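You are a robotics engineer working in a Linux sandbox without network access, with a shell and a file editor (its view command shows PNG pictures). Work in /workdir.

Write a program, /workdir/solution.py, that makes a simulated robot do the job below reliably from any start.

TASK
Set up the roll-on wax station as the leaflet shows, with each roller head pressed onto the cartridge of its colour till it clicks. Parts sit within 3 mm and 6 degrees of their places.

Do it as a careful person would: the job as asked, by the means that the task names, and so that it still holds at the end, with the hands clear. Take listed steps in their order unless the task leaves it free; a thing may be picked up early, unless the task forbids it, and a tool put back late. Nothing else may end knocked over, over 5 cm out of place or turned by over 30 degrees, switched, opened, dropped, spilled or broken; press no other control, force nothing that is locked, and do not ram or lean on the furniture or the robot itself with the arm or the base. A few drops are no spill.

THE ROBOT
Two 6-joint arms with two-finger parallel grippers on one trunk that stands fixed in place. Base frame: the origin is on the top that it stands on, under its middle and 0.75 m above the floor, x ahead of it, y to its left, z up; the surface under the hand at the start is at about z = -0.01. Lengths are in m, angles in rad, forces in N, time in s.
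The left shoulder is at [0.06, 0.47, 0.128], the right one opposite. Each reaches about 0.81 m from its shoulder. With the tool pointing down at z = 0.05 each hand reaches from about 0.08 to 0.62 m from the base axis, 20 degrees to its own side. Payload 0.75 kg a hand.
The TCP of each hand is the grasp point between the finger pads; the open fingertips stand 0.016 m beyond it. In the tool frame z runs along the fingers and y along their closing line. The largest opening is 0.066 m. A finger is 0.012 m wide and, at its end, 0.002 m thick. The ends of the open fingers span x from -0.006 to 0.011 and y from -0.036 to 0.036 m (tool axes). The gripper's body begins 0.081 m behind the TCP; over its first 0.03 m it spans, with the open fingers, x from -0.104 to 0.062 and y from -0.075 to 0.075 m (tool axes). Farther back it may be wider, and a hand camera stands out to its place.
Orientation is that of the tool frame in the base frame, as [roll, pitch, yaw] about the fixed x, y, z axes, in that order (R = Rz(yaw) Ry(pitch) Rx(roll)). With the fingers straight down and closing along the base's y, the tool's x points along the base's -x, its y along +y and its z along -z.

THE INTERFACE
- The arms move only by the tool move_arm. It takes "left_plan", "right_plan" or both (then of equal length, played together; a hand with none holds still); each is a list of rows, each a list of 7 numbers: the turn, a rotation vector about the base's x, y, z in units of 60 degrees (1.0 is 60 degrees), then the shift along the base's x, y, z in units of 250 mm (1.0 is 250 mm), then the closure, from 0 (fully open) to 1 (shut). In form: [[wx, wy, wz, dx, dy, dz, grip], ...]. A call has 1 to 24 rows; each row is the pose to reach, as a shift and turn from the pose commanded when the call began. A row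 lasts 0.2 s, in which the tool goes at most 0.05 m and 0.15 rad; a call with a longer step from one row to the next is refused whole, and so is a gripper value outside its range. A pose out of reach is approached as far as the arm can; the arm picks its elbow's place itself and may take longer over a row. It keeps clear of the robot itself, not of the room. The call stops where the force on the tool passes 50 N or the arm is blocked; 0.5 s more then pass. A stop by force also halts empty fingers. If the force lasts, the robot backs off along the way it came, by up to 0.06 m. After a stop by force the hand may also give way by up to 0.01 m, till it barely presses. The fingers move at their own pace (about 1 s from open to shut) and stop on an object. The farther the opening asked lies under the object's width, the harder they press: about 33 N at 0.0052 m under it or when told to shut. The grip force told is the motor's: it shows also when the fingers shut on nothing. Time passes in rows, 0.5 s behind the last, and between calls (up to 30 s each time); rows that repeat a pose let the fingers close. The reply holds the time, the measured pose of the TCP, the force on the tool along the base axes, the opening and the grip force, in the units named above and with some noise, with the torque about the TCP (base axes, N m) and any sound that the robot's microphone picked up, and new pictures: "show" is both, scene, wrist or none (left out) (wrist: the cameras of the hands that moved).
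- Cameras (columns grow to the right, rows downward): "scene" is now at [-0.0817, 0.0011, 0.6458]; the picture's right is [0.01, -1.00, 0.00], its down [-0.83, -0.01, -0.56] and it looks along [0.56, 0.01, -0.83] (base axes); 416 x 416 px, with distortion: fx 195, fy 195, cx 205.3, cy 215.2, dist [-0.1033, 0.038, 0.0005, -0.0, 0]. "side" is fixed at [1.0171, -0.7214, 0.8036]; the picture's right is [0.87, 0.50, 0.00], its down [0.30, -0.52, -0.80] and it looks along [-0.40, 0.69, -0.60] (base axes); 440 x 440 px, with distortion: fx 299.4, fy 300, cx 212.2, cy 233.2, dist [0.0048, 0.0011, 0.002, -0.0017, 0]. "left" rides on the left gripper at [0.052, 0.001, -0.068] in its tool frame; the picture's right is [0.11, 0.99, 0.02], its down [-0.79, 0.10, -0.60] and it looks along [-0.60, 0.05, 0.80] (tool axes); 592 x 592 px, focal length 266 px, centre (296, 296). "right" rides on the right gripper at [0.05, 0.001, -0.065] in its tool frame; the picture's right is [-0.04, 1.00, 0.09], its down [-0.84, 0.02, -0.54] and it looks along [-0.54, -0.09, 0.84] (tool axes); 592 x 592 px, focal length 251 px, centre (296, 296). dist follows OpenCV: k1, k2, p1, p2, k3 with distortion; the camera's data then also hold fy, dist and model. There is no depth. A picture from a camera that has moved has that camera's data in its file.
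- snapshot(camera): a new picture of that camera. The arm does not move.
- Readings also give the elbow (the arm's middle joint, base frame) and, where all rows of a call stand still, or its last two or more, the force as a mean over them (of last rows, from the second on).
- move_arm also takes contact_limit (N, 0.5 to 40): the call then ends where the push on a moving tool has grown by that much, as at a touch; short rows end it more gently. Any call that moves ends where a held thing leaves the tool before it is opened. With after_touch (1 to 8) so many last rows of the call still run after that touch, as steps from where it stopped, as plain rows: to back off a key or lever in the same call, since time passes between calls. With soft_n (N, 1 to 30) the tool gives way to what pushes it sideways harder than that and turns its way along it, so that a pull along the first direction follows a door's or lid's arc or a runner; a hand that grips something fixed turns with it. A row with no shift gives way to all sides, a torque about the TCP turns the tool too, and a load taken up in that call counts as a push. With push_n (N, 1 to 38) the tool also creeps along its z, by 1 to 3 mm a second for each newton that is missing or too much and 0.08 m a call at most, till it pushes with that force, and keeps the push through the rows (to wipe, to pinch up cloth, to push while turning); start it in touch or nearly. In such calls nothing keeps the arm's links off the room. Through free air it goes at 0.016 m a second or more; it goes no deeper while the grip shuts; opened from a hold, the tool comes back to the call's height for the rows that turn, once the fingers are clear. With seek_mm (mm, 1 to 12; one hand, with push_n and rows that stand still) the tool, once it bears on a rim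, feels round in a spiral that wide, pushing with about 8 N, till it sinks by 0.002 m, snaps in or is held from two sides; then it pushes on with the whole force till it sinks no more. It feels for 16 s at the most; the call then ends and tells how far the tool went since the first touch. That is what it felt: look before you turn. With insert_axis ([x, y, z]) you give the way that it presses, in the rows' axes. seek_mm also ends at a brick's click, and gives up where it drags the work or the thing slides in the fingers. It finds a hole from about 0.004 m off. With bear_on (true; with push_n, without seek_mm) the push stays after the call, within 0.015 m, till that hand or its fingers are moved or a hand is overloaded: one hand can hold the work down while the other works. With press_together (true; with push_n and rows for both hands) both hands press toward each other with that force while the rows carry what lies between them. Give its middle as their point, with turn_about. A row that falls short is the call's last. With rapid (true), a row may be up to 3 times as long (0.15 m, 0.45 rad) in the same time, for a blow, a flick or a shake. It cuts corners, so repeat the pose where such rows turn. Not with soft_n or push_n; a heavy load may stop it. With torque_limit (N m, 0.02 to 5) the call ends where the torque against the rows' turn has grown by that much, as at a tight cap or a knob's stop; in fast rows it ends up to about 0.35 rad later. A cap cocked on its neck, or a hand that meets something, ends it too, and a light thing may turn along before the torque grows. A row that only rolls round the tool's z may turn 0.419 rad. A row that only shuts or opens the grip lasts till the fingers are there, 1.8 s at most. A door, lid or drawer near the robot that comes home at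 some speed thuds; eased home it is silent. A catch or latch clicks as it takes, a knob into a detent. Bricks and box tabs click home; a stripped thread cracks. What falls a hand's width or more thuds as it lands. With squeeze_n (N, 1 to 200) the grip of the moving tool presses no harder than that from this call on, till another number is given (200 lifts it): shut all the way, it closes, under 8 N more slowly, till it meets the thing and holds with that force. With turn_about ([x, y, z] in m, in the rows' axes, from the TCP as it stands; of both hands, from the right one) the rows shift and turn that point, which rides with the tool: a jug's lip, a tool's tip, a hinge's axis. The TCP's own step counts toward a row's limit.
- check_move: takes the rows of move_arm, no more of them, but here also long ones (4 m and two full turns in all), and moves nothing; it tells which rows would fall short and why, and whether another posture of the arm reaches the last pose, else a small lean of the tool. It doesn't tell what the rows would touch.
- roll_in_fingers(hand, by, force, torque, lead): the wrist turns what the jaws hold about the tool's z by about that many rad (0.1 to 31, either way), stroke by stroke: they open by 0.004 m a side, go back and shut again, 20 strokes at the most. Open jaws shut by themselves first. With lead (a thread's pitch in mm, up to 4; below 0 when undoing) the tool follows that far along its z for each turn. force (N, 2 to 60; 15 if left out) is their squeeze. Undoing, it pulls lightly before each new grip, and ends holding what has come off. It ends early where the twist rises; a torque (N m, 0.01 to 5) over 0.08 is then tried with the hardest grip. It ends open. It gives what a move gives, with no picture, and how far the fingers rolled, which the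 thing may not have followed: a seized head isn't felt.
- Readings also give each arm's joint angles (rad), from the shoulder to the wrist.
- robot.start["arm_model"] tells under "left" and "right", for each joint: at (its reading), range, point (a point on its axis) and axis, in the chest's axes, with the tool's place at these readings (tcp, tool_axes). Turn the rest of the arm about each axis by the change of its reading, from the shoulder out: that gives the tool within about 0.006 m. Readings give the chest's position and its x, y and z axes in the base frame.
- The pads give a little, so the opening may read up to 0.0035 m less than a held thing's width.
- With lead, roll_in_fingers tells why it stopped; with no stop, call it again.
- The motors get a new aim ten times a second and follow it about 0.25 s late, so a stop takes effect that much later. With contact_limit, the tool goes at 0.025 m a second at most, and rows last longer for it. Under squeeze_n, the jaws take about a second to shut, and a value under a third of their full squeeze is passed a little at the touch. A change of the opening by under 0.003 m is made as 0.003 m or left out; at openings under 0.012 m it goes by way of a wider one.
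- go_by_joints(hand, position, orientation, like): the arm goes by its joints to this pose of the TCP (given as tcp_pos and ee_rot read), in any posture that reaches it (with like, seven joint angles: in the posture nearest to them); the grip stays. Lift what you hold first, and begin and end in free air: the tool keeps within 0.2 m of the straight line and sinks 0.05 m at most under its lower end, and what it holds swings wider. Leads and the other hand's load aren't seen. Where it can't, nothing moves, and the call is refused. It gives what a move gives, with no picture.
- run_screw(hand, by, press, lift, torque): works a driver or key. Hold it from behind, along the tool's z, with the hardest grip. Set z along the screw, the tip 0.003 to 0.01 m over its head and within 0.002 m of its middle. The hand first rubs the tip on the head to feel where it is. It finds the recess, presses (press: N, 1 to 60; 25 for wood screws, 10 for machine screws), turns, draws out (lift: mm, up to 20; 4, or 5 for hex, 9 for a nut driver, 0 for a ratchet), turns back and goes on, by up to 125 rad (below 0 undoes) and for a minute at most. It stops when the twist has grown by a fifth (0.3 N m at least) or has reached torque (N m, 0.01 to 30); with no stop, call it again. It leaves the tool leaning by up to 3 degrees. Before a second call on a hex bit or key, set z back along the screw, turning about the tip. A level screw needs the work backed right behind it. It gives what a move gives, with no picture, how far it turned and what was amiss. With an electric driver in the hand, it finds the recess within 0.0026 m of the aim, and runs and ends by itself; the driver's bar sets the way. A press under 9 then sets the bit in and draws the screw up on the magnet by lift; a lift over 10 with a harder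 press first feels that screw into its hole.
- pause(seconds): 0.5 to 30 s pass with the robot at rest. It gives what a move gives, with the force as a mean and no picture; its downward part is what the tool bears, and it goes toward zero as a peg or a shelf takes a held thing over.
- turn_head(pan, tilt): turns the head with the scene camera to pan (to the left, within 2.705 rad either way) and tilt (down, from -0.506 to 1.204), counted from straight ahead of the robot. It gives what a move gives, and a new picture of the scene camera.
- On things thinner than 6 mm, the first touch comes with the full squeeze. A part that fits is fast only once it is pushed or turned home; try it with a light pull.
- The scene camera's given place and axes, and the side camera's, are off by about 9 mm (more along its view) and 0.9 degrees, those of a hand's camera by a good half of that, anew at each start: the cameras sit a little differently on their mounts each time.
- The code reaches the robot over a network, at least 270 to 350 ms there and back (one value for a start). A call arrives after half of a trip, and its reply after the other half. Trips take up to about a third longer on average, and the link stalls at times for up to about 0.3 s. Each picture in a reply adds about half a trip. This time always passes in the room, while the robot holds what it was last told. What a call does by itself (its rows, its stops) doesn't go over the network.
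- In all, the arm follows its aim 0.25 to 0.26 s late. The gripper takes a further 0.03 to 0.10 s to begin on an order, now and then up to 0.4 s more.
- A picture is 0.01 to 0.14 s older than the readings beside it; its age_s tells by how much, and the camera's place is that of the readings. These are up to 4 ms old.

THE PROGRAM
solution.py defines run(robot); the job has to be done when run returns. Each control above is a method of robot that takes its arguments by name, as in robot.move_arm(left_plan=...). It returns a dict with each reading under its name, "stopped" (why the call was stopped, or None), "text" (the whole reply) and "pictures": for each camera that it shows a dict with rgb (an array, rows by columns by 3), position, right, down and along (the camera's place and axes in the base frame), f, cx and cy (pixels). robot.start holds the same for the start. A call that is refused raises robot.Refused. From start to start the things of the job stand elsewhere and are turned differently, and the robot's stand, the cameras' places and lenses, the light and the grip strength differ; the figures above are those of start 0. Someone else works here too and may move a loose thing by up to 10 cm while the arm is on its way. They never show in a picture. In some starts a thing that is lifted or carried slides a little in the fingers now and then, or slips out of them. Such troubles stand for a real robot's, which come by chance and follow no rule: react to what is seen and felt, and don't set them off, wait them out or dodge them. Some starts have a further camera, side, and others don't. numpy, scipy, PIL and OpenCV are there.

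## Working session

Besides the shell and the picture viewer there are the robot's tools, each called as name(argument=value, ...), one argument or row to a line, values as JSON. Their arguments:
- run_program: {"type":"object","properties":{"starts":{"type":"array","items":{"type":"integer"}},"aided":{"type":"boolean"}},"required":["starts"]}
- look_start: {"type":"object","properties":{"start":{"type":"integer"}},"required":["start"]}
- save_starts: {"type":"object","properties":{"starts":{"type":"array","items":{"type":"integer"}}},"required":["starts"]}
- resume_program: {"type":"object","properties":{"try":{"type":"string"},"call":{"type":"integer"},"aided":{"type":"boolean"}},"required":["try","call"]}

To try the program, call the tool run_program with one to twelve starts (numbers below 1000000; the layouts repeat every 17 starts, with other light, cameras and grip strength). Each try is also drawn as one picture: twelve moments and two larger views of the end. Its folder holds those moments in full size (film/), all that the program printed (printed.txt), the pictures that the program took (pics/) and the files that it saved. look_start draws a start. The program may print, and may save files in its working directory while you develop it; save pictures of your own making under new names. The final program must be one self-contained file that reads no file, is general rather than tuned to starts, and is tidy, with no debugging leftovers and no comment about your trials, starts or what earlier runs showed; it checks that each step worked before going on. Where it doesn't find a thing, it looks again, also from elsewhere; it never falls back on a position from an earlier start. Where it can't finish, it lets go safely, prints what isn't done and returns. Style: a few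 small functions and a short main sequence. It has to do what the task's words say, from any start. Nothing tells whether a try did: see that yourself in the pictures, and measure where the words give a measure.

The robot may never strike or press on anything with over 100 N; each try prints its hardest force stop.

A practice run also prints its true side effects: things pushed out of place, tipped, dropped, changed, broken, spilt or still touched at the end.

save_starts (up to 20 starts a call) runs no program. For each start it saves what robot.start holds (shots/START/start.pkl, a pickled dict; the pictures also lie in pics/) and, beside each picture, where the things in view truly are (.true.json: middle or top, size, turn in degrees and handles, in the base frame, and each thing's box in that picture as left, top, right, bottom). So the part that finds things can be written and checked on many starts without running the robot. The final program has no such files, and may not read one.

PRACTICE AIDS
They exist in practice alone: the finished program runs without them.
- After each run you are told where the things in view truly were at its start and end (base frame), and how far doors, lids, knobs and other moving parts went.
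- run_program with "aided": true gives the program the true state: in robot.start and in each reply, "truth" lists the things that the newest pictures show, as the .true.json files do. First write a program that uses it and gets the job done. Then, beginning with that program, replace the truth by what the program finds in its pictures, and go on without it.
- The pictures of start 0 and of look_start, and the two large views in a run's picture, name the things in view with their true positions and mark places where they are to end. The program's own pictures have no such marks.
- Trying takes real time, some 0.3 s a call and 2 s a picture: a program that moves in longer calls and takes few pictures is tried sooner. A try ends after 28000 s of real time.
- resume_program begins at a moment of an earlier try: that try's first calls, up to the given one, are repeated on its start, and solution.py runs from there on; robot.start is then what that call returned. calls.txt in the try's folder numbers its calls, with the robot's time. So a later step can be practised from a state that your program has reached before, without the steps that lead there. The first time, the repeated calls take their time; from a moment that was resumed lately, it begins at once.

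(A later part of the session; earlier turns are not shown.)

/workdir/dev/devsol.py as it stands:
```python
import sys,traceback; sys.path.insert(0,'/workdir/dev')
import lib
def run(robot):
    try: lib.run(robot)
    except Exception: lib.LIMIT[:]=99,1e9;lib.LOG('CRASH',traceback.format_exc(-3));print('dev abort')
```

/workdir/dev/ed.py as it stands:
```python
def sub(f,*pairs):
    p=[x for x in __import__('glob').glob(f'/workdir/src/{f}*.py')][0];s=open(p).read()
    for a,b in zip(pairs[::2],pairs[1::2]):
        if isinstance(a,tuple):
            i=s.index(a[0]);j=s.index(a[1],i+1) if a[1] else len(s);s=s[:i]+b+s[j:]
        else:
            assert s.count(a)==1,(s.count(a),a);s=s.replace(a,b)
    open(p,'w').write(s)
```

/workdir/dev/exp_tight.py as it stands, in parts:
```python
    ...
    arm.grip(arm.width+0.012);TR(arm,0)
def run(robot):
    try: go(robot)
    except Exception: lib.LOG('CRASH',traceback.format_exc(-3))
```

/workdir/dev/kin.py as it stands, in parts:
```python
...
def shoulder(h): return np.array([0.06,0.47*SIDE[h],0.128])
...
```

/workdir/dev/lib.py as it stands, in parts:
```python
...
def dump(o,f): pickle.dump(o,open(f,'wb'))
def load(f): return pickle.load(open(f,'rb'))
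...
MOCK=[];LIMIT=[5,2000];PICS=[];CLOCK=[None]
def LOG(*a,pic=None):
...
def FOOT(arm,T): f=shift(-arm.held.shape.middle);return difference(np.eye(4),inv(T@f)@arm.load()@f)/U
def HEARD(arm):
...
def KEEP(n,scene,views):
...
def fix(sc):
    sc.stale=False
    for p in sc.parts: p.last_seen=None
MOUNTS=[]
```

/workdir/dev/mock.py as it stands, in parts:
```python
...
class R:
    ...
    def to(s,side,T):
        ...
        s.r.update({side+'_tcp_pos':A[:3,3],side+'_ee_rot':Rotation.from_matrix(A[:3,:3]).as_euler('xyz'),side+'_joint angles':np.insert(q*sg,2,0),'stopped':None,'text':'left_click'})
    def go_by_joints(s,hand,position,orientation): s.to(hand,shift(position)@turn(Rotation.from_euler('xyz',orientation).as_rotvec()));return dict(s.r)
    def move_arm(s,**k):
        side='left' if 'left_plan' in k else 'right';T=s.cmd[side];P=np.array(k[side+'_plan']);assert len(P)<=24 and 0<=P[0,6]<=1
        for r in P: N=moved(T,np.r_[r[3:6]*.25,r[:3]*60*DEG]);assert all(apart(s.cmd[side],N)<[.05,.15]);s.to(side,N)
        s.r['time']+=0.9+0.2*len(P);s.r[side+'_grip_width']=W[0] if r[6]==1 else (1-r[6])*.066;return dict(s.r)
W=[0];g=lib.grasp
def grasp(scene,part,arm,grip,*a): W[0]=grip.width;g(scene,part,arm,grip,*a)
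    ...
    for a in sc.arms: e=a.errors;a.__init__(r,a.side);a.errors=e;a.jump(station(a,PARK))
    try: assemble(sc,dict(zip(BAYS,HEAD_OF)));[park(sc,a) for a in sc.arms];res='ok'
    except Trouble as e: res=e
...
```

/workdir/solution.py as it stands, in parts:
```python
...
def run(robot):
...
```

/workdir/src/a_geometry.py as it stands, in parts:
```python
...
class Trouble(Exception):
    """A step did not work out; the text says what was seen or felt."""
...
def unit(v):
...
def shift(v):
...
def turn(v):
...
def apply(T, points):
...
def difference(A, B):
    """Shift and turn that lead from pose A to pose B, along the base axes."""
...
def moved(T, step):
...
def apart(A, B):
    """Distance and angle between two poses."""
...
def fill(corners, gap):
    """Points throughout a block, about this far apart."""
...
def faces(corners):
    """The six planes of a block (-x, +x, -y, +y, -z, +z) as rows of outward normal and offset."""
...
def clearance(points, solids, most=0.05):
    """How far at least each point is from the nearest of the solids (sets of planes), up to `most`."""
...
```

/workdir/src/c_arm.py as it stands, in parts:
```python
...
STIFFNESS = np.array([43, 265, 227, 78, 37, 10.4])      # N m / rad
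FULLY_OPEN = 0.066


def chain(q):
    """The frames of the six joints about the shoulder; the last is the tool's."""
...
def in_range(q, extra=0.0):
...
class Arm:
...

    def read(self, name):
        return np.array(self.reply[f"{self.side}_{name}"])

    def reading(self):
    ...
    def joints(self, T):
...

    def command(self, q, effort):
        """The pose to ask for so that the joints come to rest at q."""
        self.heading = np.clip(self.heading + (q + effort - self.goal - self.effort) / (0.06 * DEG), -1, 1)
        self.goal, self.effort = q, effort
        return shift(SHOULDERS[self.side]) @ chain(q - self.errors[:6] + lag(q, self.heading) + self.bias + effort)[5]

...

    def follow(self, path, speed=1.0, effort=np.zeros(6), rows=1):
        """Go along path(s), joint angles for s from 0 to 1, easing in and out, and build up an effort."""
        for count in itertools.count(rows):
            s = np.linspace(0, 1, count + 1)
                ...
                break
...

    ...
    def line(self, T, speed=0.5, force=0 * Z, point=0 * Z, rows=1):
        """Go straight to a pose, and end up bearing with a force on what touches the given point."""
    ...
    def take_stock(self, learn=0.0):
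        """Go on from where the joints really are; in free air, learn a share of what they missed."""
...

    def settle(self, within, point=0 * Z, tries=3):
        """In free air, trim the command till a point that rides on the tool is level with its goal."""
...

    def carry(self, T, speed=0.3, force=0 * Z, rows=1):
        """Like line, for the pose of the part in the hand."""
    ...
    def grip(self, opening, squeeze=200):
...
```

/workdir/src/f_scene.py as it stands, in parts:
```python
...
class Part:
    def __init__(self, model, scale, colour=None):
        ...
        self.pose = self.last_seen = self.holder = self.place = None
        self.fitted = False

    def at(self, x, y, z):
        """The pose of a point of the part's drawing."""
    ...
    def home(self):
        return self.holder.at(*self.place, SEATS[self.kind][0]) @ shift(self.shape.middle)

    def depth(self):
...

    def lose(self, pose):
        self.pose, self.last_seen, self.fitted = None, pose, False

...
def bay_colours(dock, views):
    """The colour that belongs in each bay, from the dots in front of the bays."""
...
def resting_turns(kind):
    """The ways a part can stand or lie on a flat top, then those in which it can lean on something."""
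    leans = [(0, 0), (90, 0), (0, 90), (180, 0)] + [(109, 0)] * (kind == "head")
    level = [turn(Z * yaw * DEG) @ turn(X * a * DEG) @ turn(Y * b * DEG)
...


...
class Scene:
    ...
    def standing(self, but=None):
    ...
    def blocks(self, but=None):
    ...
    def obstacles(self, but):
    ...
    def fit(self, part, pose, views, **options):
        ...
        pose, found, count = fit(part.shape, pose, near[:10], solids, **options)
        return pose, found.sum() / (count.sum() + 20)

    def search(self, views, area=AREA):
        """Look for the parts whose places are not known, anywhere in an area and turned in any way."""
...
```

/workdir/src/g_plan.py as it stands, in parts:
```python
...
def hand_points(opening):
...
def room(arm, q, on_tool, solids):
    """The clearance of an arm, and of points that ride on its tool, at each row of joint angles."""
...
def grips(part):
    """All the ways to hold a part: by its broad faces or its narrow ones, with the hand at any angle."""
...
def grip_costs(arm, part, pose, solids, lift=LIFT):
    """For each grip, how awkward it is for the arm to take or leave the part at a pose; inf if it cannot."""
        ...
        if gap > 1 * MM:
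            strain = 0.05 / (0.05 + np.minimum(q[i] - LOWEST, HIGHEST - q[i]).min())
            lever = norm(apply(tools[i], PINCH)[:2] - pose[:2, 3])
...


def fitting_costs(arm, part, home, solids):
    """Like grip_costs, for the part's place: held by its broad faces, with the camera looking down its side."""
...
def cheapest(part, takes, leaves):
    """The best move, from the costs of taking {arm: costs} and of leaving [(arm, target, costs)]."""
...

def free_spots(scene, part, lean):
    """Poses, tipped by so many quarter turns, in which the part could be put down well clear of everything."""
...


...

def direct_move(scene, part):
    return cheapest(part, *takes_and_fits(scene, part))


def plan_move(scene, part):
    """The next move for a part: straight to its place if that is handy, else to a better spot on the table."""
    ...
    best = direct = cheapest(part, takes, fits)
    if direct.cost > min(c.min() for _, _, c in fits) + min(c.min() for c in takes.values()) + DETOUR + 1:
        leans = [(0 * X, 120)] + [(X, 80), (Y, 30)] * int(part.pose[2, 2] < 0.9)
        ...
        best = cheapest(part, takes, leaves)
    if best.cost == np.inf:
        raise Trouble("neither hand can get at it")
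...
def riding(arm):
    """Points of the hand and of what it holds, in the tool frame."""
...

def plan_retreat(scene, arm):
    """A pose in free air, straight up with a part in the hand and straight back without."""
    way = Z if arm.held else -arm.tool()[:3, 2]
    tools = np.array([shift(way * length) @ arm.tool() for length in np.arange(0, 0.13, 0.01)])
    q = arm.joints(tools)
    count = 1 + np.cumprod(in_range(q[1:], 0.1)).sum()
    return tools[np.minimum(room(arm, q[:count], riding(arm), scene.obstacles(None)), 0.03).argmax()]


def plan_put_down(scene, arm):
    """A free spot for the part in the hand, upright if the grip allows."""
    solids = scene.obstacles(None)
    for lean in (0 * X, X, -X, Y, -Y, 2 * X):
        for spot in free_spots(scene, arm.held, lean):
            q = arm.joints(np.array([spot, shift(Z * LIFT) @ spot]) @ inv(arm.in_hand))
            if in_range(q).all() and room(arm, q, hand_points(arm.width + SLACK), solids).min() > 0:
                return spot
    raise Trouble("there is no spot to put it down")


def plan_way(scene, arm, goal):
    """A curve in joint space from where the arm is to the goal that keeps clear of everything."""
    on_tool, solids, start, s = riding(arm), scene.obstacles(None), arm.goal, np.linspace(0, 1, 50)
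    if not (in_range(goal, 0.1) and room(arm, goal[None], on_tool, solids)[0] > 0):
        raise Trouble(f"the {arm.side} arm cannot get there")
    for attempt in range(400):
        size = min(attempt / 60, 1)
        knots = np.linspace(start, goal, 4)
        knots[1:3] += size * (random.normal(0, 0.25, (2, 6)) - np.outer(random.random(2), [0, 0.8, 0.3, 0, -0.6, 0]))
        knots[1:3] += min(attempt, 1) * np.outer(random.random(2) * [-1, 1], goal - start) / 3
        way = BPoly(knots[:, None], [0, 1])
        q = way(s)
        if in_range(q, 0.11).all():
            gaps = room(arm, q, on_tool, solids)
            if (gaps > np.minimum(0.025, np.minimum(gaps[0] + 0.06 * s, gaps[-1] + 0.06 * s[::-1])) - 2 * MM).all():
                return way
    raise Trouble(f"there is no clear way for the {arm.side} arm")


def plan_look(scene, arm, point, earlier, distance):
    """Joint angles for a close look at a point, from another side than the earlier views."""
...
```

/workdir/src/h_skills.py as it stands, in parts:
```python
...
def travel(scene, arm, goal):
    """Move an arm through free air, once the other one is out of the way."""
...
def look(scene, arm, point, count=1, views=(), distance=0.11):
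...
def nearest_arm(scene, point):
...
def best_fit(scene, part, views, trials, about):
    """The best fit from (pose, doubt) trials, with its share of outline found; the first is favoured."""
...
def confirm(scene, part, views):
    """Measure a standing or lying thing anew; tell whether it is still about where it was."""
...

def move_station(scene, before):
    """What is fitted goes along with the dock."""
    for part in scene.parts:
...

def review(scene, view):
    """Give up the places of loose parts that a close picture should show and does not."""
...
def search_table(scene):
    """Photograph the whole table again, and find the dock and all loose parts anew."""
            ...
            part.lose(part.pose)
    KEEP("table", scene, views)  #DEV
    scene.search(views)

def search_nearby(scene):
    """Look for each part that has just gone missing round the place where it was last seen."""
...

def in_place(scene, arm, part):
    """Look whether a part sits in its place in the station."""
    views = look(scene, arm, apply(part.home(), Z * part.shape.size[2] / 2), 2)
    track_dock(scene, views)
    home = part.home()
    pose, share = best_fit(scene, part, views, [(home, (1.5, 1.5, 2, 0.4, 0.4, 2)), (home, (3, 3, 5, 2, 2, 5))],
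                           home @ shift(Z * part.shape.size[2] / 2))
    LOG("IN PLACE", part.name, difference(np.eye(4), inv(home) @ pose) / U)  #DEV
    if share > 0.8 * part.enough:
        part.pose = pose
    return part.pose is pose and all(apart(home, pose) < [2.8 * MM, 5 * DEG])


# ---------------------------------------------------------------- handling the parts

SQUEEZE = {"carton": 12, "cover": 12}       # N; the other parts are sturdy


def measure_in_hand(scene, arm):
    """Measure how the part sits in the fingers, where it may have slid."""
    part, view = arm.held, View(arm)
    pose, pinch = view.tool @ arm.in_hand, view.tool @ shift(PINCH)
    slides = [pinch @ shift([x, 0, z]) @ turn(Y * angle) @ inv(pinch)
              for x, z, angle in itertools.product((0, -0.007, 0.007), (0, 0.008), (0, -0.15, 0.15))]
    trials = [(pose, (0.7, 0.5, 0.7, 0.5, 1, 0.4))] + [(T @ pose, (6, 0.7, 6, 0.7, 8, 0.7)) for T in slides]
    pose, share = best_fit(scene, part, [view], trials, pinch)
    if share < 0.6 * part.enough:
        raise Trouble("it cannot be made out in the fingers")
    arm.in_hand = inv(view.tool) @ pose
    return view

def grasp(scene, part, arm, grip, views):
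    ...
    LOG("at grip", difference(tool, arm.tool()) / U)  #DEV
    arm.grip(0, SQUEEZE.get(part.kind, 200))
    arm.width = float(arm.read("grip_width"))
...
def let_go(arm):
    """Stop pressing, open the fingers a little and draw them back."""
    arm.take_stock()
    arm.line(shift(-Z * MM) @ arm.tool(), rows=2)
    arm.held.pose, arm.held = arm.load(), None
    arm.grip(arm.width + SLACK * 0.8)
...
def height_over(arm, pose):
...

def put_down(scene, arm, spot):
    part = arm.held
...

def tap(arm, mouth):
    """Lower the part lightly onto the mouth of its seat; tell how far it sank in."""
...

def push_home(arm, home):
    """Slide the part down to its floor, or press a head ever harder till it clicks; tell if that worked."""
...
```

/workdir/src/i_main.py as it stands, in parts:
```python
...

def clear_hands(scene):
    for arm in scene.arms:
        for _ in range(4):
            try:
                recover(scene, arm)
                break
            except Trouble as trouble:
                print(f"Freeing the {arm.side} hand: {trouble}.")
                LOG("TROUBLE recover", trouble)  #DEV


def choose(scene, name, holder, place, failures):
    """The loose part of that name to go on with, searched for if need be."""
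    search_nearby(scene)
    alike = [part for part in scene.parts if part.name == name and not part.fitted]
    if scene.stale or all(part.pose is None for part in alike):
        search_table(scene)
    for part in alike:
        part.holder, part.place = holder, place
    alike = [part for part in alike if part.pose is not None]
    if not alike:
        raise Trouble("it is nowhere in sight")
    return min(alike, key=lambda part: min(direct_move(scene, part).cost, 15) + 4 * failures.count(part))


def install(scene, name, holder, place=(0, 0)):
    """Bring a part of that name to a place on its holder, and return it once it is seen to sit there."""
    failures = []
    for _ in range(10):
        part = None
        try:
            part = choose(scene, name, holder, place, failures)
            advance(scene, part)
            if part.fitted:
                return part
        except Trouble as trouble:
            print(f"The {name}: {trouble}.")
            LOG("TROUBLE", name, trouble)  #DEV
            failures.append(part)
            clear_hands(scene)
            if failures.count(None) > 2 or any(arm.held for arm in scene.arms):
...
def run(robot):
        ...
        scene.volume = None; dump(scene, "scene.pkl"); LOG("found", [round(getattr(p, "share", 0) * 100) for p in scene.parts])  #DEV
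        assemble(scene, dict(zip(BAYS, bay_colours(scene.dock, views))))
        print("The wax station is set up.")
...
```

```bash
cd /workdir/dev; cat > e1.py <<'E'
from ed import sub
sub('c_',
'''    def read(self, name):''','''    def ask(self, control, **arguments):
        try:
            return getattr(self.robot, control)(**arguments)
        except self.robot.Refused as refusal:
            raise Trouble(f"{control} was refused: {refusal}") from refusal

    def read(self, name):''',
('    def command(self','    def follow('),'''    def lead(self, q, extra):
        return shift(SHOULDERS[self.side]) @ chain(q - self.errors[:6] + lag(q, self.heading) + extra)[5]

    def command(self, q, effort):
        """The pose to ask for so that the joints come to rest at q."""
        self.heading = np.clip(self.heading + (q + effort - self.goal - self.effort) / (0.06 * DEG), -1, 1)
        self.goal, self.effort = q, effort
        return self.lead(q, self.bias + effort)

    def plan(self, aims):
        rows = [[*np.roll(difference(self.aim, aim), 3) / np.repeat([60 * DEG, 0.25], 3), 1 - self.opening / FULLY_OPEN]
                for aim in aims]
        return {self.side + "_plan": np.array(rows).tolist()}

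    def cramped(self, tools):
        """Whether the robot would keep the hand from these poses, as too close to its own body."""
        inward = (SHOULDERS[self.side] - tools[-1][:3, 3]) * [1, 1, 0]
        if norm(inward) > ELBOW_ROOM:
            return False
        aims = [shift(unit(inward) * 3 * MM) @ self.lead(self.joints(T), 0) for T in tools]
        text = self.ask("check_move", **self.plan(aims))["text"]
        return "body" in text or "no clear posture" in text

    def jump(self, q):
        """An absolute command, which also makes the commanded pose known again after a stop."""
        aim = self.command(q, np.zeros(6))
        self.reply = self.ask("go_by_joints", hand=self.side, position=aim[:3, 3].tolist(),
                              orientation=Rotation.from_matrix(aim[:3, :3]).as_euler("xyz").tolist())
        self.aim = aim

    def play(self, poses, **options):
        aims = []
        for last, pose in zip([self.aim] + poses, poses):
            count = 1 + int(max(apart(last, pose) / [0.048, 0.128]))
            aims += [moved(last, difference(last, pose) * (i + 1) / count) for i in range(count)]
        for first in range(0, len(aims), 24):
            self.reply = self.ask("move_arm", **self.plan(aims[first:first + 24]), **options)
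            self.aim = aims[first:first + 24][-1]
            self.clicked |= any(sound in self.reply["text"] for sound in ("click", "snap"))
            HEARD(self)  #DEV
            why = self.reply["stopped"] or "out of reach" in self.reply["text"] and "out of reach"
            if why:
                LOG("STOP", why, self.read("wrist_force"), self.read("grip_width"))  #DEV
                self.aim = self.reading()
                self.take_stock()
                with contextlib.suppress(Trouble):
                    self.jump(self.goal)
                raise Trouble(f"the {self.side} arm stopped: {why}")

''',
'''    def settle(self''','''    def relax(self):
        """Stop pressing, and stay where the joints are."""
        self.take_stock()
        self.effort = np.zeros(6)
        step = difference(self.aim, self.command(self.goal, self.effort))
        self.play([moved(self.aim, step * share) for share in (0.25, 0.5, 0.75, 1)])

    def settle(self''',
'FULLY_OPEN = 0.066\n','FULLY_OPEN = 0.066\nELBOW_ROOM = 0.25                                       # from the shoulder\'s axis\n')

sub('f_',
'''    def lose(self, pose):''','''    def seated(self):
        """Whether the part has entered its seat, however far."""
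        x, y, z, *angles = difference(self.home(), self.pose)
        return np.hypot(x, y) < 0.01 and z < self.depth() - 4 * MM and self.pose[2, 2] > 0.97

    def rests_on(self, other):
        return self.fitted and (self.holder is other or self.holder.rests_on(other))

    def lose(self, pose):''',
'''        self.fitted = False

    def at''','''        self.fitted, self.setbacks = False, []                    # setbacks: the moves that failed

    def at''',
'x, y, z, *angles = difference(self.home(), self.pose)','x, y, z = (self.pose - self.home())[:3, 3]')

sub('g_',
"strain = 0.05 / (0.05 + np.minimum(q[i] - LOWEST, HIGHEST - q[i]).min())",
"strain = 0.05 / (0.05 + np.minimum(q[i] - LOWEST, HIGHEST - q[i]).min()) + 0.2 / (q[i, :, 2].min() - 0.35)",
('def free_spots','def direct_move'),'''def leans(part):
    """How a part may be tipped when it is let go: upright, nearly so if it rocks back, or on a side."""
    return np.array([0 * X, 19 * X, 109 * X, 90 * Y] if part.kind == "head" else [0 * X, 90 * X, 90 * Y]) * DEG


def rocked(part, pose):
    """Where a part comes to stand that is let go on an edge of its foot."""
    if not 0.9 < pose[2, 2] < 0.99:
        return pose
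    edge = apply(pose, -np.sign(pose[2, :3]) * [0, 1, 1] * part.shape.size / 2)
    return shift(edge) @ turn(unit(np.cross(pose[:3, 2], Z)) * np.arccos(pose[2, 2])) @ shift(-edge) @ pose


def free_spots(scene, part, lean):
    """Poses with this lean in which the part could be put down well clear of everything."""
    others, body = np.float32([faces(c) for c in scene.blocks(part)]), fill(part.shape.blocks[0], 0.015)
    draws = np.random.default_rng(len(part.setbacks)).uniform([-0.38, -0.24, 0, 0], [0.38, 0.13, 2, 2], (8000, 4))
    for *spot, yaw, way_round in draws:
        rest = turn(Z * np.pi * yaw) @ turn(lean) @ turn(Z * np.pi * int(way_round))
        corners = apply(rest, part.shape.corners)
        beyond = (abs(corners[:, :2] + spot) - np.array([0.42, 0.15]) * part.scale).max(1)
        if beyond.max() < -0.01 or beyond.min() > 0.01:
            pose = scene.table @ shift([*spot, BOARD * (beyond[0] < 0) - corners[:, 2].min()]) @ rest
            roomy = all(norm(pose[:2, 3] - shoulder[:2]) > ELBOW_ROOM for shoulder in SHOULDERS.values())
            if roomy and pose[0, 3] > 0.13 and clearance(apply(pose, body), others).min() > 0.02:
                yield pose


def taking_costs(arm, part, solids):
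    """Like grip_costs, where the part is now; grips like those that have failed cost more."""
    costs, tools = grip_costs(arm, part, part.pose, solids), np.array([grip.tool for grip in grips(part)])
    for i in np.flatnonzero(costs < np.inf):
        if arm.cramped([part.pose @ tools[i] @ shift(-Z * back) for back in (BACK_OFF, 0)]):
            costs[i] = np.inf
    return costs + sum(3 * np.exp(-10 * norm(tools - move.grip.tool, axis=(1, 2)) ** 2)
                       for move in part.setbacks if move.arm is arm)


def takes_and_fits(scene, part):
    """The costs of taking a part where it is, and of fitting it in its place either way round."""
    solids, homes = scene.obstacles(part), [part.home(), part.home() @ turn(Z * np.pi)]
    return ({arm: taking_costs(arm, part, solids) for arm in scene.arms},
            [(arm, home, fitting_costs(arm, part, home, solids)) for arm in scene.arms for home in homes])


''',
('    if direct.cost > min(c','    if best.cost == np.inf'),'''    least = min(costs.min() for _, _, costs in fits) + min(costs.min() for costs in takes.values())
    if direct.cost > least + DETOUR + 1 and not part.seated():
        ways, leaves = leans(part)[:1 if part.pose[2, 2] > 0.9 else None], fits
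        spots = [(T, *({arm: grip_costs(arm, part, pose, solids) for arm in scene.arms} for pose in (T, rocked(part, T))))
                 for lean in ways for T in itertools.islice(free_spots(scene, part, lean), 40 if lean[1] else 120)]
        for _ in ways[:3]:
            onward = [DETOUR + (T is not rocked(part, T)) + cheapest(part, again, leaves).cost for T, _, again in spots]
            leaves = fits + [(arm, T, there[arm] + cost) for (T, there, _), cost in zip(spots, onward) for arm in there]
        best = cheapest(part, takes, leaves)
''',
('def plan_retreat','def plan_look'),'''def plan_retreat(scene, arm):
    """A pose in free air: straight up with a part in the hand and straight back without, as far as the arm can."""
    tool, options = arm.tool(), []
    for way in (Z if arm.held else -tool[:3, 2], unit(Z + (SHOULDERS[arm.side] - tool[:3, 3]) * [1, 1, 0])):
        tools = np.array([shift(way * length) @ tool for length in np.arange(0, 0.13, 0.01)])
        q = arm.joints(tools)
        gaps = room(arm, q[:1 + np.cumprod(in_range(q[1:], 0.1)).sum()], riding(arm), scene.obstacles(None))
        options.append((min(gaps.max(), 0.01), tools[np.minimum(gaps, 0.03).argmax()]))
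    return max(options, key=lambda pair: pair[0])[1]


def plan_put_down(scene, arm):
    """A free spot for the part in the hand, upright if the grip allows."""
    solids = scene.obstacles(None)
    for lean in [*leans(arm.held), X * np.pi]:
        for spot in itertools.islice(free_spots(scene, arm.held, lean), random.integers(100), None):
            q = arm.joints(np.array([spot, shift(Z * LIFT) @ spot]) @ inv(arm.in_hand))
            if in_range(q).all() and room(arm, q, hand_points(arm.width + SLACK), solids).min() > 0:
                return spot
    raise Trouble("there is no spot to put it down")


def plan_way(scene, arm, goal):
    """A curve in joint space from where the arm is to the goal that keeps clear of everything."""
    on_tool, solids, start, s = riding(arm), scene.obstacles(None), arm.goal, np.linspace(0, 1, 50)
    if not (in_range(goal, 0.1) and room(arm, goal[None], on_tool, solids)[0] > 0):
        raise Trouble(f"the {arm.side} arm cannot get there")
    for attempt in range(800):
        size, ramp = min(attempt / 60, 1), s * (0.06 if attempt < 400 else 0.02)
        knots = np.linspace(start, goal, 4)
        knots[1:3] += size * (random.normal(0, 0.25, (2, 6)) - np.outer(random.random(2), [0, 0.8, 0.3, 0, -0.6, 0]))
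        knots[1:3] += min(attempt, 1) * np.outer(random.random(2) * [-1, 1], goal - start) / 3
        way = BPoly(knots[:, None], [0, 1])
        q = way(s)
        if in_range(q[3:], 0.11).all():
            gaps = room(arm, q, on_tool, solids)
            if (gaps > np.minimum(0.025, np.minimum(gaps[0] + ramp, gaps[-1] + ramp[::-1])) - 2 * MM).all():
                return way
    raise Trouble(f"there is no clear way for the {arm.side} arm")


''',
'''    solids = scene.obstacles(None)
    for i in np.argsort(costs):
        if in_range(q[i]) and tools[i, 2, 3] > 0.135 and room(''','''    solids = scene.obstacles(None)
    apt = in_range(q) & (tools[:, 2, 3] > 0.135) & (norm(tools[:, :2, 3] - SHOULDERS[arm.side][:2], axis=1) > 0.18)
    for i in np.argsort(costs):
        if apt[i] and room(''')

sub('h_',
('def move_station','def review'),'''def move_along(scene, holder, before):
    """What is fitted goes along with what holds it."""
    for part in scene.parts:
        if part.rests_on(holder):
            part.pose = holder.pose @ inv(before) @ part.pose


def track(scene, holder, views):
    """Measure the station anew, from the dock up to this holder."""
    if holder.holder:
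        track(scene, holder.holder, views)
    before = holder.pose
    if not confirm(scene, holder, views):
        scene.stale = True
        raise Trouble(f"the {holder.name} is not where it was seen")
    move_along(scene, holder, before)


''',
('    move_station(scene, before)\n    for part in scene.standing','    KEEP("table"'),'''    move_along(scene, scene.dock, before)
    for part in scene.standing(scene.dock):
        if not any(other.rests_on(part) for other in scene.parts) and not confirm(scene, part, views):
            part.lose(part.pose)
''',
('def search_nearby','# ---------------------------------------------------------------- handling'),'''def in_place(scene, arm, part):
    """Look whether a part is in its seat in the station, and tell whether it is all the way home."""
    views = look(scene, arm, apply(part.home(), Z * part.shape.size[2] / 2), 2)
    track(scene, part.holder, views)
    home = part.home()
    trials = [(home @ shift(Z * height), (3, 3, 5, 2, 2, 5)) for height in np.arange(0, part.depth() + 0.004, 0.005)]
    pose, share = best_fit(scene, part, views, [(home, (1.5, 1.5, 2, 0.4, 0.4, 2))] + trials,
                           home @ shift(Z * part.shape.size[2] / 2))
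    LOG("IN PLACE", part.name, difference(np.eye(4), inv(home) @ pose) / U, round(share, 2))  #DEV
    if share > 0.8 * part.enough:
        part.pose = pose
    return part.pose is pose and all(apart(home, pose) < [2.7 * MM, 5 * DEG])


def search_nearby(scene):
    """Look for each part that has just gone missing round the place where it was last seen."""
    for part in scene.parts:
        seen, part.last_seen = part.last_seen, None
        if part.pose is None and seen is not None:
            arm = nearest_arm(scene, seen[:3, 3])
            if part.holder and norm((seen - part.home())[:2, 3]) < 0.02:
                part.fitted = in_place(scene, arm, part)
            if part.pose is None:
                views = look(scene, arm, np.r_[seen[:2, 3], 0.04], 8, distance=0.17)
                KEEP("near", scene, views)  #DEV
                scene.search(views, np.clip(seen[:2, 3] + [[-0.22], [0.22]], *AREA))
                LOG("SEARCH NEAR", part.name, seen[:3, 3], part.pose is not None and (part.pose[:3, 3], part.pose[2, :3], round(part.share * 100)))  #DEV


''',
'''SQUEEZE = {"carton": 12, "cover": 12}       # N; the other parts are sturdy
''','''GENTLE = {"carton": 12, "cover": 12}        # N to squeeze and to push with; the other parts are sturdy
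''',
'SQUEEZE.get(','GENTLE.get(',
'''    """Stop pressing, open the fingers a little and draw them back."""
    arm.take_stock()
    arm.line(shift(-Z * MM) @ arm.tool(), rows=2)
''','''    """Open the fingers a little and draw them back."""
''',
('def put_down','def tap('),'''def put_down(scene, arm, spot, on_anything=False):
    part = arm.held
    travel(scene, arm, arm.joints(shift(Z * LIFT) @ spot @ inv(arm.in_hand)))
    for height in (0.012, -0.002):
        measure_in_hand(scene, arm)
        arm.carry(shift(Z * height) @ spot, 0.15)
    LOG("put down", difference(spot, arm.load()) / U, arm.read("wrist_force"))  #DEV
    arm.relax()
    if apart(spot, arm.load())[0] > 8 * MM and not on_anything:
        raise Trouble("something is in the way where it was to be put down")
    let_go(arm)
    part.pose = rocked(part, spot)


''',
('def push_home',None),'''def seat(arm):
    """The place of the part in the hand, that way round in which it is held."""
    home = arm.held.home()
    return home @ turn(Z * np.pi * (home[:3, 0] @ arm.load()[:3, 0] < 0))


def push_home(arm, limit):
    """Slide the part straight down its seat, pressing harder (up to limit, in N) wherever it sticks.
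    Tell whether it came home: a head with a click, anything else by standing firm at the right height."""
    home = shift((arm.load() - seat(arm))[:3, 3] * [1, 1, 0]) @ seat(arm)
    force, step, trim, stalls, done = 3, 5 * MM, np.zeros(3), 0, False
    for _ in range(50):
        height = height_over(arm, home)
        arm.carry(shift(trim) @ home @ shift(Z * max(height - step, min(height, 0))), 0.1, -Z * force, rows=3)
        LOG("push", round(force), FOOT(arm, home), arm.read("wrist_force"), trim[:2] / MM)  #DEV
        progress = height - height_over(arm, home)
        drift = (arm.tool() - home @ inv(arm.in_hand))[:3, 3] * [1, 1, 0]
        trim -= 0.7 * unit(drift) * max(norm(drift) - 0.8 * MM, 0)
        stalls = stalls + 1 if progress < 0.5 * MM else 0
        done = arm.clicked if arm.held.kind == "head" else stalls > 1 and height < min(stalls - 1, 4) * MM
        if done or force >= limit and stalls > 1 or norm(arm.read("wrist_force")) > 42 or norm(trim) > 0.025:
            break
        if progress < step / 2:
            force = min(force + (4 if norm(drift) < 2 * MM else 1.5), limit)
        force, step = max(force - max(progress - step, 0) * 0.3 / MM, 3), np.clip(2 * progress, 3 * MM, 0.02)
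    arm.relax()
    return done


def insert(scene, arm, target):
    """Tap the part on its seat, in a slowly widening pattern, and push it home where it sinks deepest."""
    part, depths, promising, pushes = arm.held, [], 3.5 * MM, 0
    travel(scene, arm, arm.joints(shift(Z * (part.depth() + 0.028)) @ target @ inv(arm.in_hand)))
    for count in range(18):
        track(scene, part.holder, [measure_in_hand(scene, arm)])
        aside = 0.5 * MM * max(count - 3, 0) ** 0.5 * turn(Z * 2.4 * count)[:3, 0]
        mouth = seat(arm) @ shift(aside + Z * part.depth())
        depths.append(tap(arm, mouth))
        LOG("TAP", part.kind, count, aside[:2] / MM, FOOT(arm, mouth @ shift(-aside)), arm.read("wrist_force"))  #DEV
        if depths[-1] > promising:
            pushes, promising = pushes + 1, depths[-1] + 4 * MM
            if push_home(arm, GENTLE.get(part.kind, 60) * pushes):
                return let_go(arm)
            measure_in_hand(scene, arm)
            if -height_over(arm, mouth) > depths[-1] + 4 * MM:
                return let_go(arm)
        promising = max(promising - 2.5 * MM, max(depths[-4:]) - 0.7 * MM)
        arm.carry(mouth @ shift(Z * 8 * MM))
    raise Trouble("it does not go into its seat")


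def advance(scene, part, move, direct):
    """Take a part once: to its place if the move is direct, else to a handier spot on the table."""
    LOG("=====", part.name, move.arm.side, "direct" if direct else f"relay {move.target[:2, 3]} lean {np.arccos(move.target[2, 2]) / DEG:.0f}", f"cost {move.cost:.1f} width {move.grip.width:.3f} tilt", np.arccos(-np.array([part.pose, move.target])[:, 2, :3] @ move.grip.tool[:3, 2]) / DEG)  #DEV
    arm, seated = move.arm, part.seated()
    views = look(scene, arm, part.pose[:3, 3])
    review(scene, views[0])
    if any(other.last_seen is not None for other in scene.parts):
        return
    grasp(scene, part, arm, move.grip, views)
    if seated:
        measure_in_hand(scene, arm)
        push_home(arm, 2 * GENTLE.get(part.kind, 30))
        let_go(arm)
    else:
        arm.carry(shift(Z * LIFT) @ arm.load())
        measure_in_hand(scene, arm)
        (insert if direct else put_down)(scene, arm, move.target)
    part.fitted = direct and in_place(scene, arm, part)
    if direct and not part.fitted:
        raise Trouble("it is not seen to sit in its place")


def recover(scene, arm, last_resort):
    """After trouble: get the hand clear and empty, with what it still holds put down in a free spot."""
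    part = arm.held
    arm.relax()
    if part and arm.read("grip_width") < arm.width / 2:
        part.lose(arm.load())
        part = arm.held = None
    if not part and arm.opening == 0:
        arm.grip(arm.read("grip_width") + SLACK)
    arm.line(plan_retreat(scene, arm), 0.3)
    if part:
        put_down(scene, arm, plan_put_down(scene, arm), last_resort)
    arm.opening = FULLY_OPEN
''')

sub('i_',
('def clear_hands','def run('),'''def clear_hands(scene):
    for arm in scene.arms:
        for attempt in range(4):
            try:
                recover(scene, arm, attempt > 1)
                break
            except Trouble as trouble:
                print(f"Freeing the {arm.side} hand: {trouble}.")
                LOG("TROUBLE recover", trouble)  #DEV


def far_bay_first(scene, kind):
    """The bays, from the end that is away from the parts, so that no hand reaches over fitted ones."""
    side = sum(apply(inv(scene.dock.pose), part.pose[:3, 3])[0] for part in scene.standing() if part.kind == kind)
    return sorted(BAYS, key=lambda bay: bay[0] * side)


def leaflet_steps(scene, colours):
    """The leaflet's steps in their order, as (name of the part, kind of its holder, place on the dock)."""
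    return [("carton", "dock", SLOT)] + [
        (f"{colours[bay]} {kind}" if kind in ("cartridge", "head") else kind, holder, bay)
        for kind, holder in (("warmer", "dock"), ("cartridge", "warmer"), ("head", "cartridge"), ("cover", "warmer"))
        for bay in far_bay_first(scene, kind)]


def fitted(scene, name, place):
    return next((part for part in scene.parts if part.fitted and part.place == place and name in part.name), None)


def choose(scene, name, holder, place):
    """The handiest loose part for a step."""
    alike = [part for part in scene.standing() if part.name == name and not part.fitted]
    if not alike:
        scene.stale = True
        raise Trouble("it is not in sight")
    for part in alike:
        part.holder, part.place = fitted(scene, holder, place) or scene.dock, place
    if len(alike) == 1:
        return alike[0]
    return min(alike, key=lambda part: (not part.seated(), min(direct_move(scene, part).cost, 15) + len(part.setbacks)))


def assemble(scene, steps):
    """Work on the first step that is not done, again and again, till none is left."""
    troubles = 0
    for _ in range(6 * len(steps)):
        name, move = "table", None
        try:
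            STATE(scene, steps)  #DEV
            if scene.stale:
                search_table(scene)
            search_nearby(scene)
            left = [step for step in steps if not fitted(scene, step[0], step[2])]
            if not left:
                return
            name, holder, place = left[0]
            part = choose(scene, name, holder, place)
            move, direct = plan_move(scene, part)
            advance(scene, part, move, direct)
        except Trouble as trouble:
            print(f"The {name}: {trouble}.")
            LOG("TROUBLE", name, trouble)  #DEV
            if move:
                part.setbacks.append(move)
            clear_hands(scene)
            troubles += 1 if move else 3
            if troubles > 20 or any(arm.held for arm in scene.arms):
                break
    raise Trouble(f"the work on the {name} kept failing")


''',
'assemble(scene, dict(zip(BAYS, bay_colours(scene.dock, views))))','assemble(scene, leaflet_steps(scene, dict(zip(BAYS, bay_colours(scene.dock, views)))))')
sub('f_','return self.holder.at(*self.place, SEATS','place = self.place if self.holder.kind == "dock" else (0, 0)\n        return self.holder.at(*place, SEATS')
E
python3 e1.py
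python3 - <<'E'
import re
s=open('lib.py').read()
s=s.replace("for p in sc.parts: p.last_seen=None","for p in sc.parts+[sc.dock]: p.last_seen=None;p.setbacks=[]")
s+='''def STATE(scene,steps):
    if not MOCK: scene.volume=None;os.makedirs('st',exist_ok=True);dump((scene,steps),f'st/{max(a.reply["time"] for a in scene.arms):.1f}.pkl')
'''
open('lib.py','w').write(s)
s=open('mock.py').read()
s=s.replace("assemble(sc,dict(zip(BAYS,HEAD_OF)))","assemble(sc,leaflet_steps(sc,dict(zip(BAYS,HEAD_OF))))")
s=s.replace("    def move_arm(s,**k):","""    def check_move(s,**k):
        side=list(k)[0][:-5];s.r['time']+=.35
        P=[moved(s.cmd[side],np.r_[r[3:6]*.25,r[:3]*60*DEG]) for r in np.array(k[side+'_plan'])]
        return {'text':'body' if min(norm(apply(T,np.array([-.01,0,-.06]))-SHOULDERS[side]+Z*.108) for T in P)<.18 else ''}
    def move_arm(s,**k):""")
s=s.replace("s.r['time']+=0.9+0.2*len(P)","s.floor(side);s.r['time']+=0.9+0.2*len(P)")
s=s.replace("    def go_by_joints","""    def floor(s,side):
        a=s.arms[side]
        if a.held and a.held.holder:
            old=a.reply;a.reply=s.r;L=a.load();a.reply=old;H=a.held.home();d=(L-H)[:3,3]
            if norm(d[:2])<.03 and d[2]<0:
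                c=s.cmd[side];q=a.joints(H@turn(Z*np.pi*(H[:3,0]@L[:3,0]<0))@inv(a.in_hand))-a.errors[:6];s.q[side]=q;s.to(side,shift(SHOULDERS[side])@chain(q+lag(q,np.zeros(6)))[5]);s.cmd[side]=c
    def go_by_joints""")
open('mock.py','w').write(s)
E
export OMP_NUM_THREADS=1; (timeout 550 python3 mock.py 9 5 12 2>&1 | tail -20) > /tmp/a.txt & timeout 550 python3 mock.py 7 11 2 2>&1 | tail -20; wait; cat /tmp/a.txt
```

```text
Traceback (most recent call last):
  File "/workdir/dev/mock.py", line 39, in <module>
    try: assemble(sc,leaflet_steps(sc,dict(zip(BAYS,HEAD_OF))));[park(sc,a) for a in sc.arms];res='ok'
         ~~~~~~~~^^^^^^^^^^^^^^^^^^^^^^^^^^^^^^^^^^^^^^^^^^^^^^
  File "/workdir/src/i_main.py", line 63, in assemble
    advance(scene, part, move, direct)
    ~~~~~~~^^^^^^^^^^^^^^^^^^^^^^^^^^^
  File "/workdir/src/h_skills.py", line 272, in advance
    (insert if direct else put_down)(scene, arm, move.target)
    ~~~~~~~~~~~~~~~~~~~~~~~~~~~~~~~~^^^^^^^^^^^^^^^^^^^^^^^^^
  File "/workdir/src/h_skills.py", line 239, in insert
    track(scene, part.holder, [measure_in_hand(scene, arm)])
    ~~~~~^^^^^^^^^^^^^^^^^^^^^^^^^^^^^^^^^^^^^^^^^^^^^^^^^^^
  File "/workdir/src/h_skills.py", line 61, in track
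    if holder.holder:
       ^^^^^^^^^^^^^
AttributeError: 'Part' object has no attribute 'holder'
9 ok cpu 34 sim 716 moves 14 
   yellow head right relay [ 0.26 -0.26] lean 19 cost 17.5 width 0.048 tilt [31.1 59.3]
Traceback (most recent call last):
  File "/workdir/dev/mock.py", line 39, in <module>
    try: assemble(sc,leaflet_steps(sc,dict(zip(BAYS,HEAD_OF))));[park(sc,a) for a in sc.arms];res='ok'
         ~~~~~~~~^^^^^^^^^^^^^^^^^^^^^^^^^^^^^^^^^^^^^^^^^^^^^^
  File "/workdir/src/i_main.py", line 63, in assemble
    advance(scene, part, move, direct)
    ~~~~~~~^^^^^^^^^^^^^^^^^^^^^^^^^^^
  File "/workdir/src/h_skills.py", line 272, in advance
    (insert if direct else put_down)(scene, arm, move.target)
    ~~~~~~~~~~~~~~~~~~~~~~~~~~~~~~~~^^^^^^^^^^^^^^^^^^^^^^^^^
  File "/workdir/src/h_skills.py", line 239, in insert
    track(scene, part.holder, [measure_in_hand(scene, arm)])
    ~~~~~^^^^^^^^^^^^^^^^^^^^^^^^^^^^^^^^^^^^^^^^^^^^^^^^^^^
  File "/workdir/src/h_skills.py", line 61, in track
    if holder.holder:
       ^^^^^^^^^^^^^
AttributeError: 'Part' object has no attribute 'holder'
```

```bash
cd /workdir/dev; sed -i "s/p.last_seen=None;p.setbacks=\[\]/p.last_seen=p.holder=p.place=None;p.setbacks=[];p.fitted=False/" lib.py; export OMP_NUM_THREADS=1; (timeout 570 python3 mock.py 5 12 0 4 8 2>&1 | tail -30) > /tmp/a.txt & timeout 570 python3 mock.py 11 2 10 6 1 2>&1 | tail -30; wait; cat /tmp/a.txt
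```

```text
11 ok cpu 146 sim 918 moves 19 
   warmer left relay [0.46 0.29] lean 90 cost 21.4 width 0.063 tilt [5.8 6.0] 
   warmer left relay [0.43 0.31] lean 1 cost 11.4 width 0.063 tilt [42.0 48.1] 
   pink cartridge right relay [ 0.14 -0.22] lean 90 cost 29.4 width 0.049 tilt [45.5 5.8] 
   pink cartridge right relay [ 0.17 -0.18] lean 1 cost 14.3 width 0.049 tilt [29.8 59.6] 
   pink head right relay [ 0.23 -0.26] lean 109 cost 24.5 width 0.049 tilt [3.1 5.5] 
   pink head right relay [ 0.23 -0.26] lean 19 cost 15.8 width 0.049 tilt [36.5 53.5]
2 ok cpu 33 sim 754 moves 14 
   pink head right relay [ 0.34 -0.35] lean 19 cost 16.0 width 0.048 tilt [38.6 53.1]
10 ok cpu 60 sim 785 moves 15 
   green cartridge right relay [ 0.15 -0.17] lean 90 cost 24.5 width 0.051 tilt [1.2 0.15] 
   green cartridge right relay [ 0.26 -0.31] lean 0 cost 13.7 width 0.051 tilt [35.9 54.1]
6 ok cpu 33 sim 743 moves 14 
   yellow head right relay [ 0.14 -0.19] lean 19 cost 18.2 width 0.048 tilt [46.3 41.1]
1 ok cpu 65 sim 856 moves 15 
   green cartridge right relay [ 0.15 -0.13] lean 90 cost 24.8 width 0.050 tilt [0.27 0.16] 
   green cartridge right relay [ 0.19 -0.18] lean 0 cost 14.0 width 0.050 tilt [35.9 53.9]
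5 ok cpu 93 sim 874 moves 16 
   green cartridge right relay [0.14 0.12] lean 90 cost 26.1 width 0.050 tilt [5.7 5.9] 
   green cartridge left relay [ 0.14 -0.  ] lean 0 cost 14.5 width 0.050 tilt [36.1 54.0] 
   pink head right relay [ 0.22 -0.12] lean 19 cost 16.1 width 0.050 tilt [43.0 47.0]
12 ok cpu 77 sim 895 moves 16 
   pink head right relay [ 0.28 -0.33] lean 109 cost 24.8 width 0.052 tilt [12.0 13.0] 
   pink head right relay [ 0.28 -0.33] lean 19 cost 15.3 width 0.052 tilt [37.0 53.0] 
   green head right relay [ 0.27 -0.23] lean 90 cost 11.8 width 0.024 tilt [30.6 60.2]
0 ok cpu 91 sim 905 moves 16 
   green cartridge right relay [ 0.17 -0.14] lean 90 cost 25.3 width 0.049 tilt [6.0 6.0] 
   green cartridge right relay [ 0.3  -0.26] lean 0 cost 14.1 width 0.049 tilt [30.0 60.0] 
   yellow head right relay [ 0.2  -0.06] lean 19 cost 16.0 width 0.049 tilt [35.6 53.0]
4 ok cpu 30 sim 831 moves 14 
   cover right relay [ 0.27 -0.29] lean 0 cost 13.0 width 0.057 tilt [36.2 54.3]
8 ok cpu 67 sim 798 moves 16 
   warmer left relay [0.37 0.31] lean 90 cost 23.3 width 0.064 tilt [29.4 30.1] 
   warmer left relay [0.37 0.34] lean 0 cost 11.3 width 0.064 tilt [41.9 47.9] 
   yellow head right relay [ 0.15 -0.01] lean 19 cost 14.3 width 0.050 tilt [38.1 29.2]
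```

```bash
cd /workdir/dev; python3 -c "
from lib import *
import json,glob
sc=load('../runs/013_start12/scene.pkl')
for p in sc.parts:
    if p.kind=='head': print(p.name,p.pose[:3,3]*1000,p.pose[2,:3],p.share)
print({(t['name'],tuple(t['centre']),t['yaw'],t['tilt']) for f in glob.glob('../shots/12/pics/*.true.json') for t in json.load(open(f))['things'] if 'head' in t['name']})
"; grep "=====" /tmp/m12/log.txt | grep head
```

```text
yellow head [ 304.4  -317.73   17.12] [0.01 0.   1.  ] 0.7669316509743299
pink head [ 278.78 -469.23    9.39] [-0.18  0.98 -0.01] 0.6755485938736566
green head [ 313.65 -228.29    0.2 ] [ 0.01  0.01 -1.  ] 0.7695398600602705
{('medium roller head', (0.283, -0.47, 0.011), -105.0, 90), ('wide roller head', (0.308, -0.319, 0.019), -91.0, 0), ('narrow roller head', (0.317, -0.229, 0.019), -91.0, 0)}
363 ===== yellow head right direct cost 3.5 width 0.024 tilt [23.6 24.0]
413 ===== pink head right relay [ 0.28 -0.33] lean 109 cost 24.8 width 0.052 tilt [12.0 13.0]
459 ===== pink head right relay [ 0.28 -0.33] lean 19 cost 15.3 width 0.052 tilt [37.0 53.0]
504 ===== pink head right direct cost 2.9 width 0.024 tilt [6.0 6.0]
549 ===== green head right relay [ 0.27 -0.23] lean 90 cost 11.8 width 0.024 tilt [30.6 60.2]
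587 ===== green head right direct cost 4.5 width 0.024 tilt [47.8 42.0]
```

```bash
cd /workdir/dev; cat > e1.py <<'E'
from ed import sub
sub('f_',
'''        return pose, found.sum() / (count.sum() + 20)''','''        sunken = clearance(apply(pose, part.shape.corners), [faces(top) for top in self.tops]).min() < -4 * MM
        return pose, 0 if sunken else found.sum() / (count.sum() + 20)''',
'''(0, 90), (180, 0)] + [(109, 0)] * (kind == "head")''','''(0, 90), (109 if kind == "head" else 180, 0)]''')
sub('g_','[0 * X, 19 * X, 109 * X, 90 * Y]','[0 * X, 19 * X, 109 * X]','for _ in ways[:3]','for _ in ways',
'[*leans(arm.held), X * np.pi]','[*leans(arm.held), Y * np.pi / 2, X * np.pi]')
E
python3 e1.py; cat det.py; export OMP_NUM_THREADS=1; (timeout 570 python3 det.py 9 10 2>&1 | tail -30) > /tmp/a.txt & timeout 570 python3 det.py 11 12 2>&1 | tail -30; wait; cat /tmp/a.txt
```

```text
from lib import *
import crops
NAME={'honey':'yellow','rose':'pink','aloe':'green','wide':'yellow','medium':'pink','narrow':'green'}
def tname(t):
    w=t['name'].split();return (NAME[w[0]]+' ' if w[0] in NAME else '')+w[-1]
def compare(sc,tr,verbose=True):
    d=[t for t in tr if tname(t)=='dock'][0];G=shift(d['centre'])@inv(shift(sc.dock.pose[:3,3]));o=[]
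    for p in sc.parts:
        if p.pose is None: o.append(f'{p.name} MISSING');continue
        T=G@p.pose;c=[t for t in tr if tname(t)==p.name]
        if not c: continue
        t=min(c,key=lambda t:norm(t['centre']-T[:3,3]));e=norm(t['centre']-T[:3,3])/MM;tl=np.arccos(T[2,2].clip(-1,1))/DEG-t['tilt']
        o.append(f'{p.kind[:2]}{getattr(p,"share",0)*100:.0f}/{getattr(p,"tries",0)}'+(f' [{p.name} {e:.0f}mm tilt {tl+t["tilt"]:.0f} vs {t["tilt"]}]' if e>6 or abs(tl)>3 else ''))
    return ' '.join(o)
if __name__=='__main__':
  for run in sys.argv[1:]:
    s=int(run.split('start')[1]);arms,views,M,_=load(f'/workdir/runs/{run}/survey.pkl');t=time.time();sc=Scene(arms,views,M);t1=time.time();tr=crops.truth(s);ims=[]
    sc.search(views);cv2.imwrite(f'/workdir/v/vol{s}.png',cv2.resize(sc.volume[::-1,::-1,4:].max((2,3)),None,fx=3,fy=3))
    print(s,f'{t1-t:.0f}s {time.time()-t1:.0f}s scale {sc.dock.scale:.3f}',compare(sc,tr),flush=True)
    sc.volume=None;dump(sc,f'/workdir/runs/{run}/scene.pkl')
Traceback (most recent call last):
  File "/workdir/dev/det.py", line 17, in <module>
    s=int(run.split('start')[1]);arms,views,M,_=load(f'/workdir/runs/{run}/survey.pkl');t=time.time();sc=Scene(arms,views,M);t1=time.time();tr=crops.truth(s);ims=[]
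          ~~~~~~~~~~~~~~~~~~^^^
IndexError: list index out of range
Traceback (most recent call last):
  File "/workdir/dev/det.py", line 17, in <module>
    s=int(run.split('start')[1]);arms,views,M,_=load(f'/workdir/runs/{run}/survey.pkl');t=time.time();sc=Scene(arms,views,M);t1=time.time();tr=crops.truth(s);ims=[]
          ~~~~~~~~~~~~~~~~~~^^^
IndexError: list index out of range
```

```bash
cd /workdir/dev; cat > build.py <<'E'
import glob
s=''.join(l for f in sorted(glob.glob('/workdir/src/*.py')) for l in open(f) if not l.rstrip().endswith('#DEV'))
compile(s,'s','exec');open('/workdir/solution.py','w').write(s);print(len(s.split('\n')),'lines, longest',max(map(len,s.split('\n'))))
E
python3 build.py; export OMP_NUM_THREADS=1; (timeout 570 python3 det.py 013_start9 013_start10 2>&1 | tail -30) > /tmp/a.txt & timeout 570 python3 det.py 013_start11 013_start12 2>&1 | tail -30; wait; cat /tmp/a.txt; cp devsol.py ../solution.py
```

```text
1417 lines, longest 161
11 1s 47s scale 0.948 ca90/30 he79/30 ca79/30 he64/30 ca84/30 he75/30 wa85/30 wa83/30 wa78/30 ca78/30 co65/30 co59/30 co55/30
12 1s 45s scale 0.995 ca80/30 he77/30 ca81/30 he68/30 ca87/30 he75/30 wa88/30 wa78/30 wa89/60 ca86/30 co65/30 co65/30 co69/60
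9 1s 41s scale 0.925 ca87/30 he73/30 ca86/30 he78/30 ca89/30 he76/30 wa85/30 wa83/30 wa80/30 ca78/30 co75/30 co60/30 co59/30
10 1s 44s scale 0.987 ca87/30 he81/30 ca83/30 he78/30 ca84/30 he75/30 wa84/30 wa82/30 wa81/30 ca89/30 co71/30 co65/30 co60/30
```

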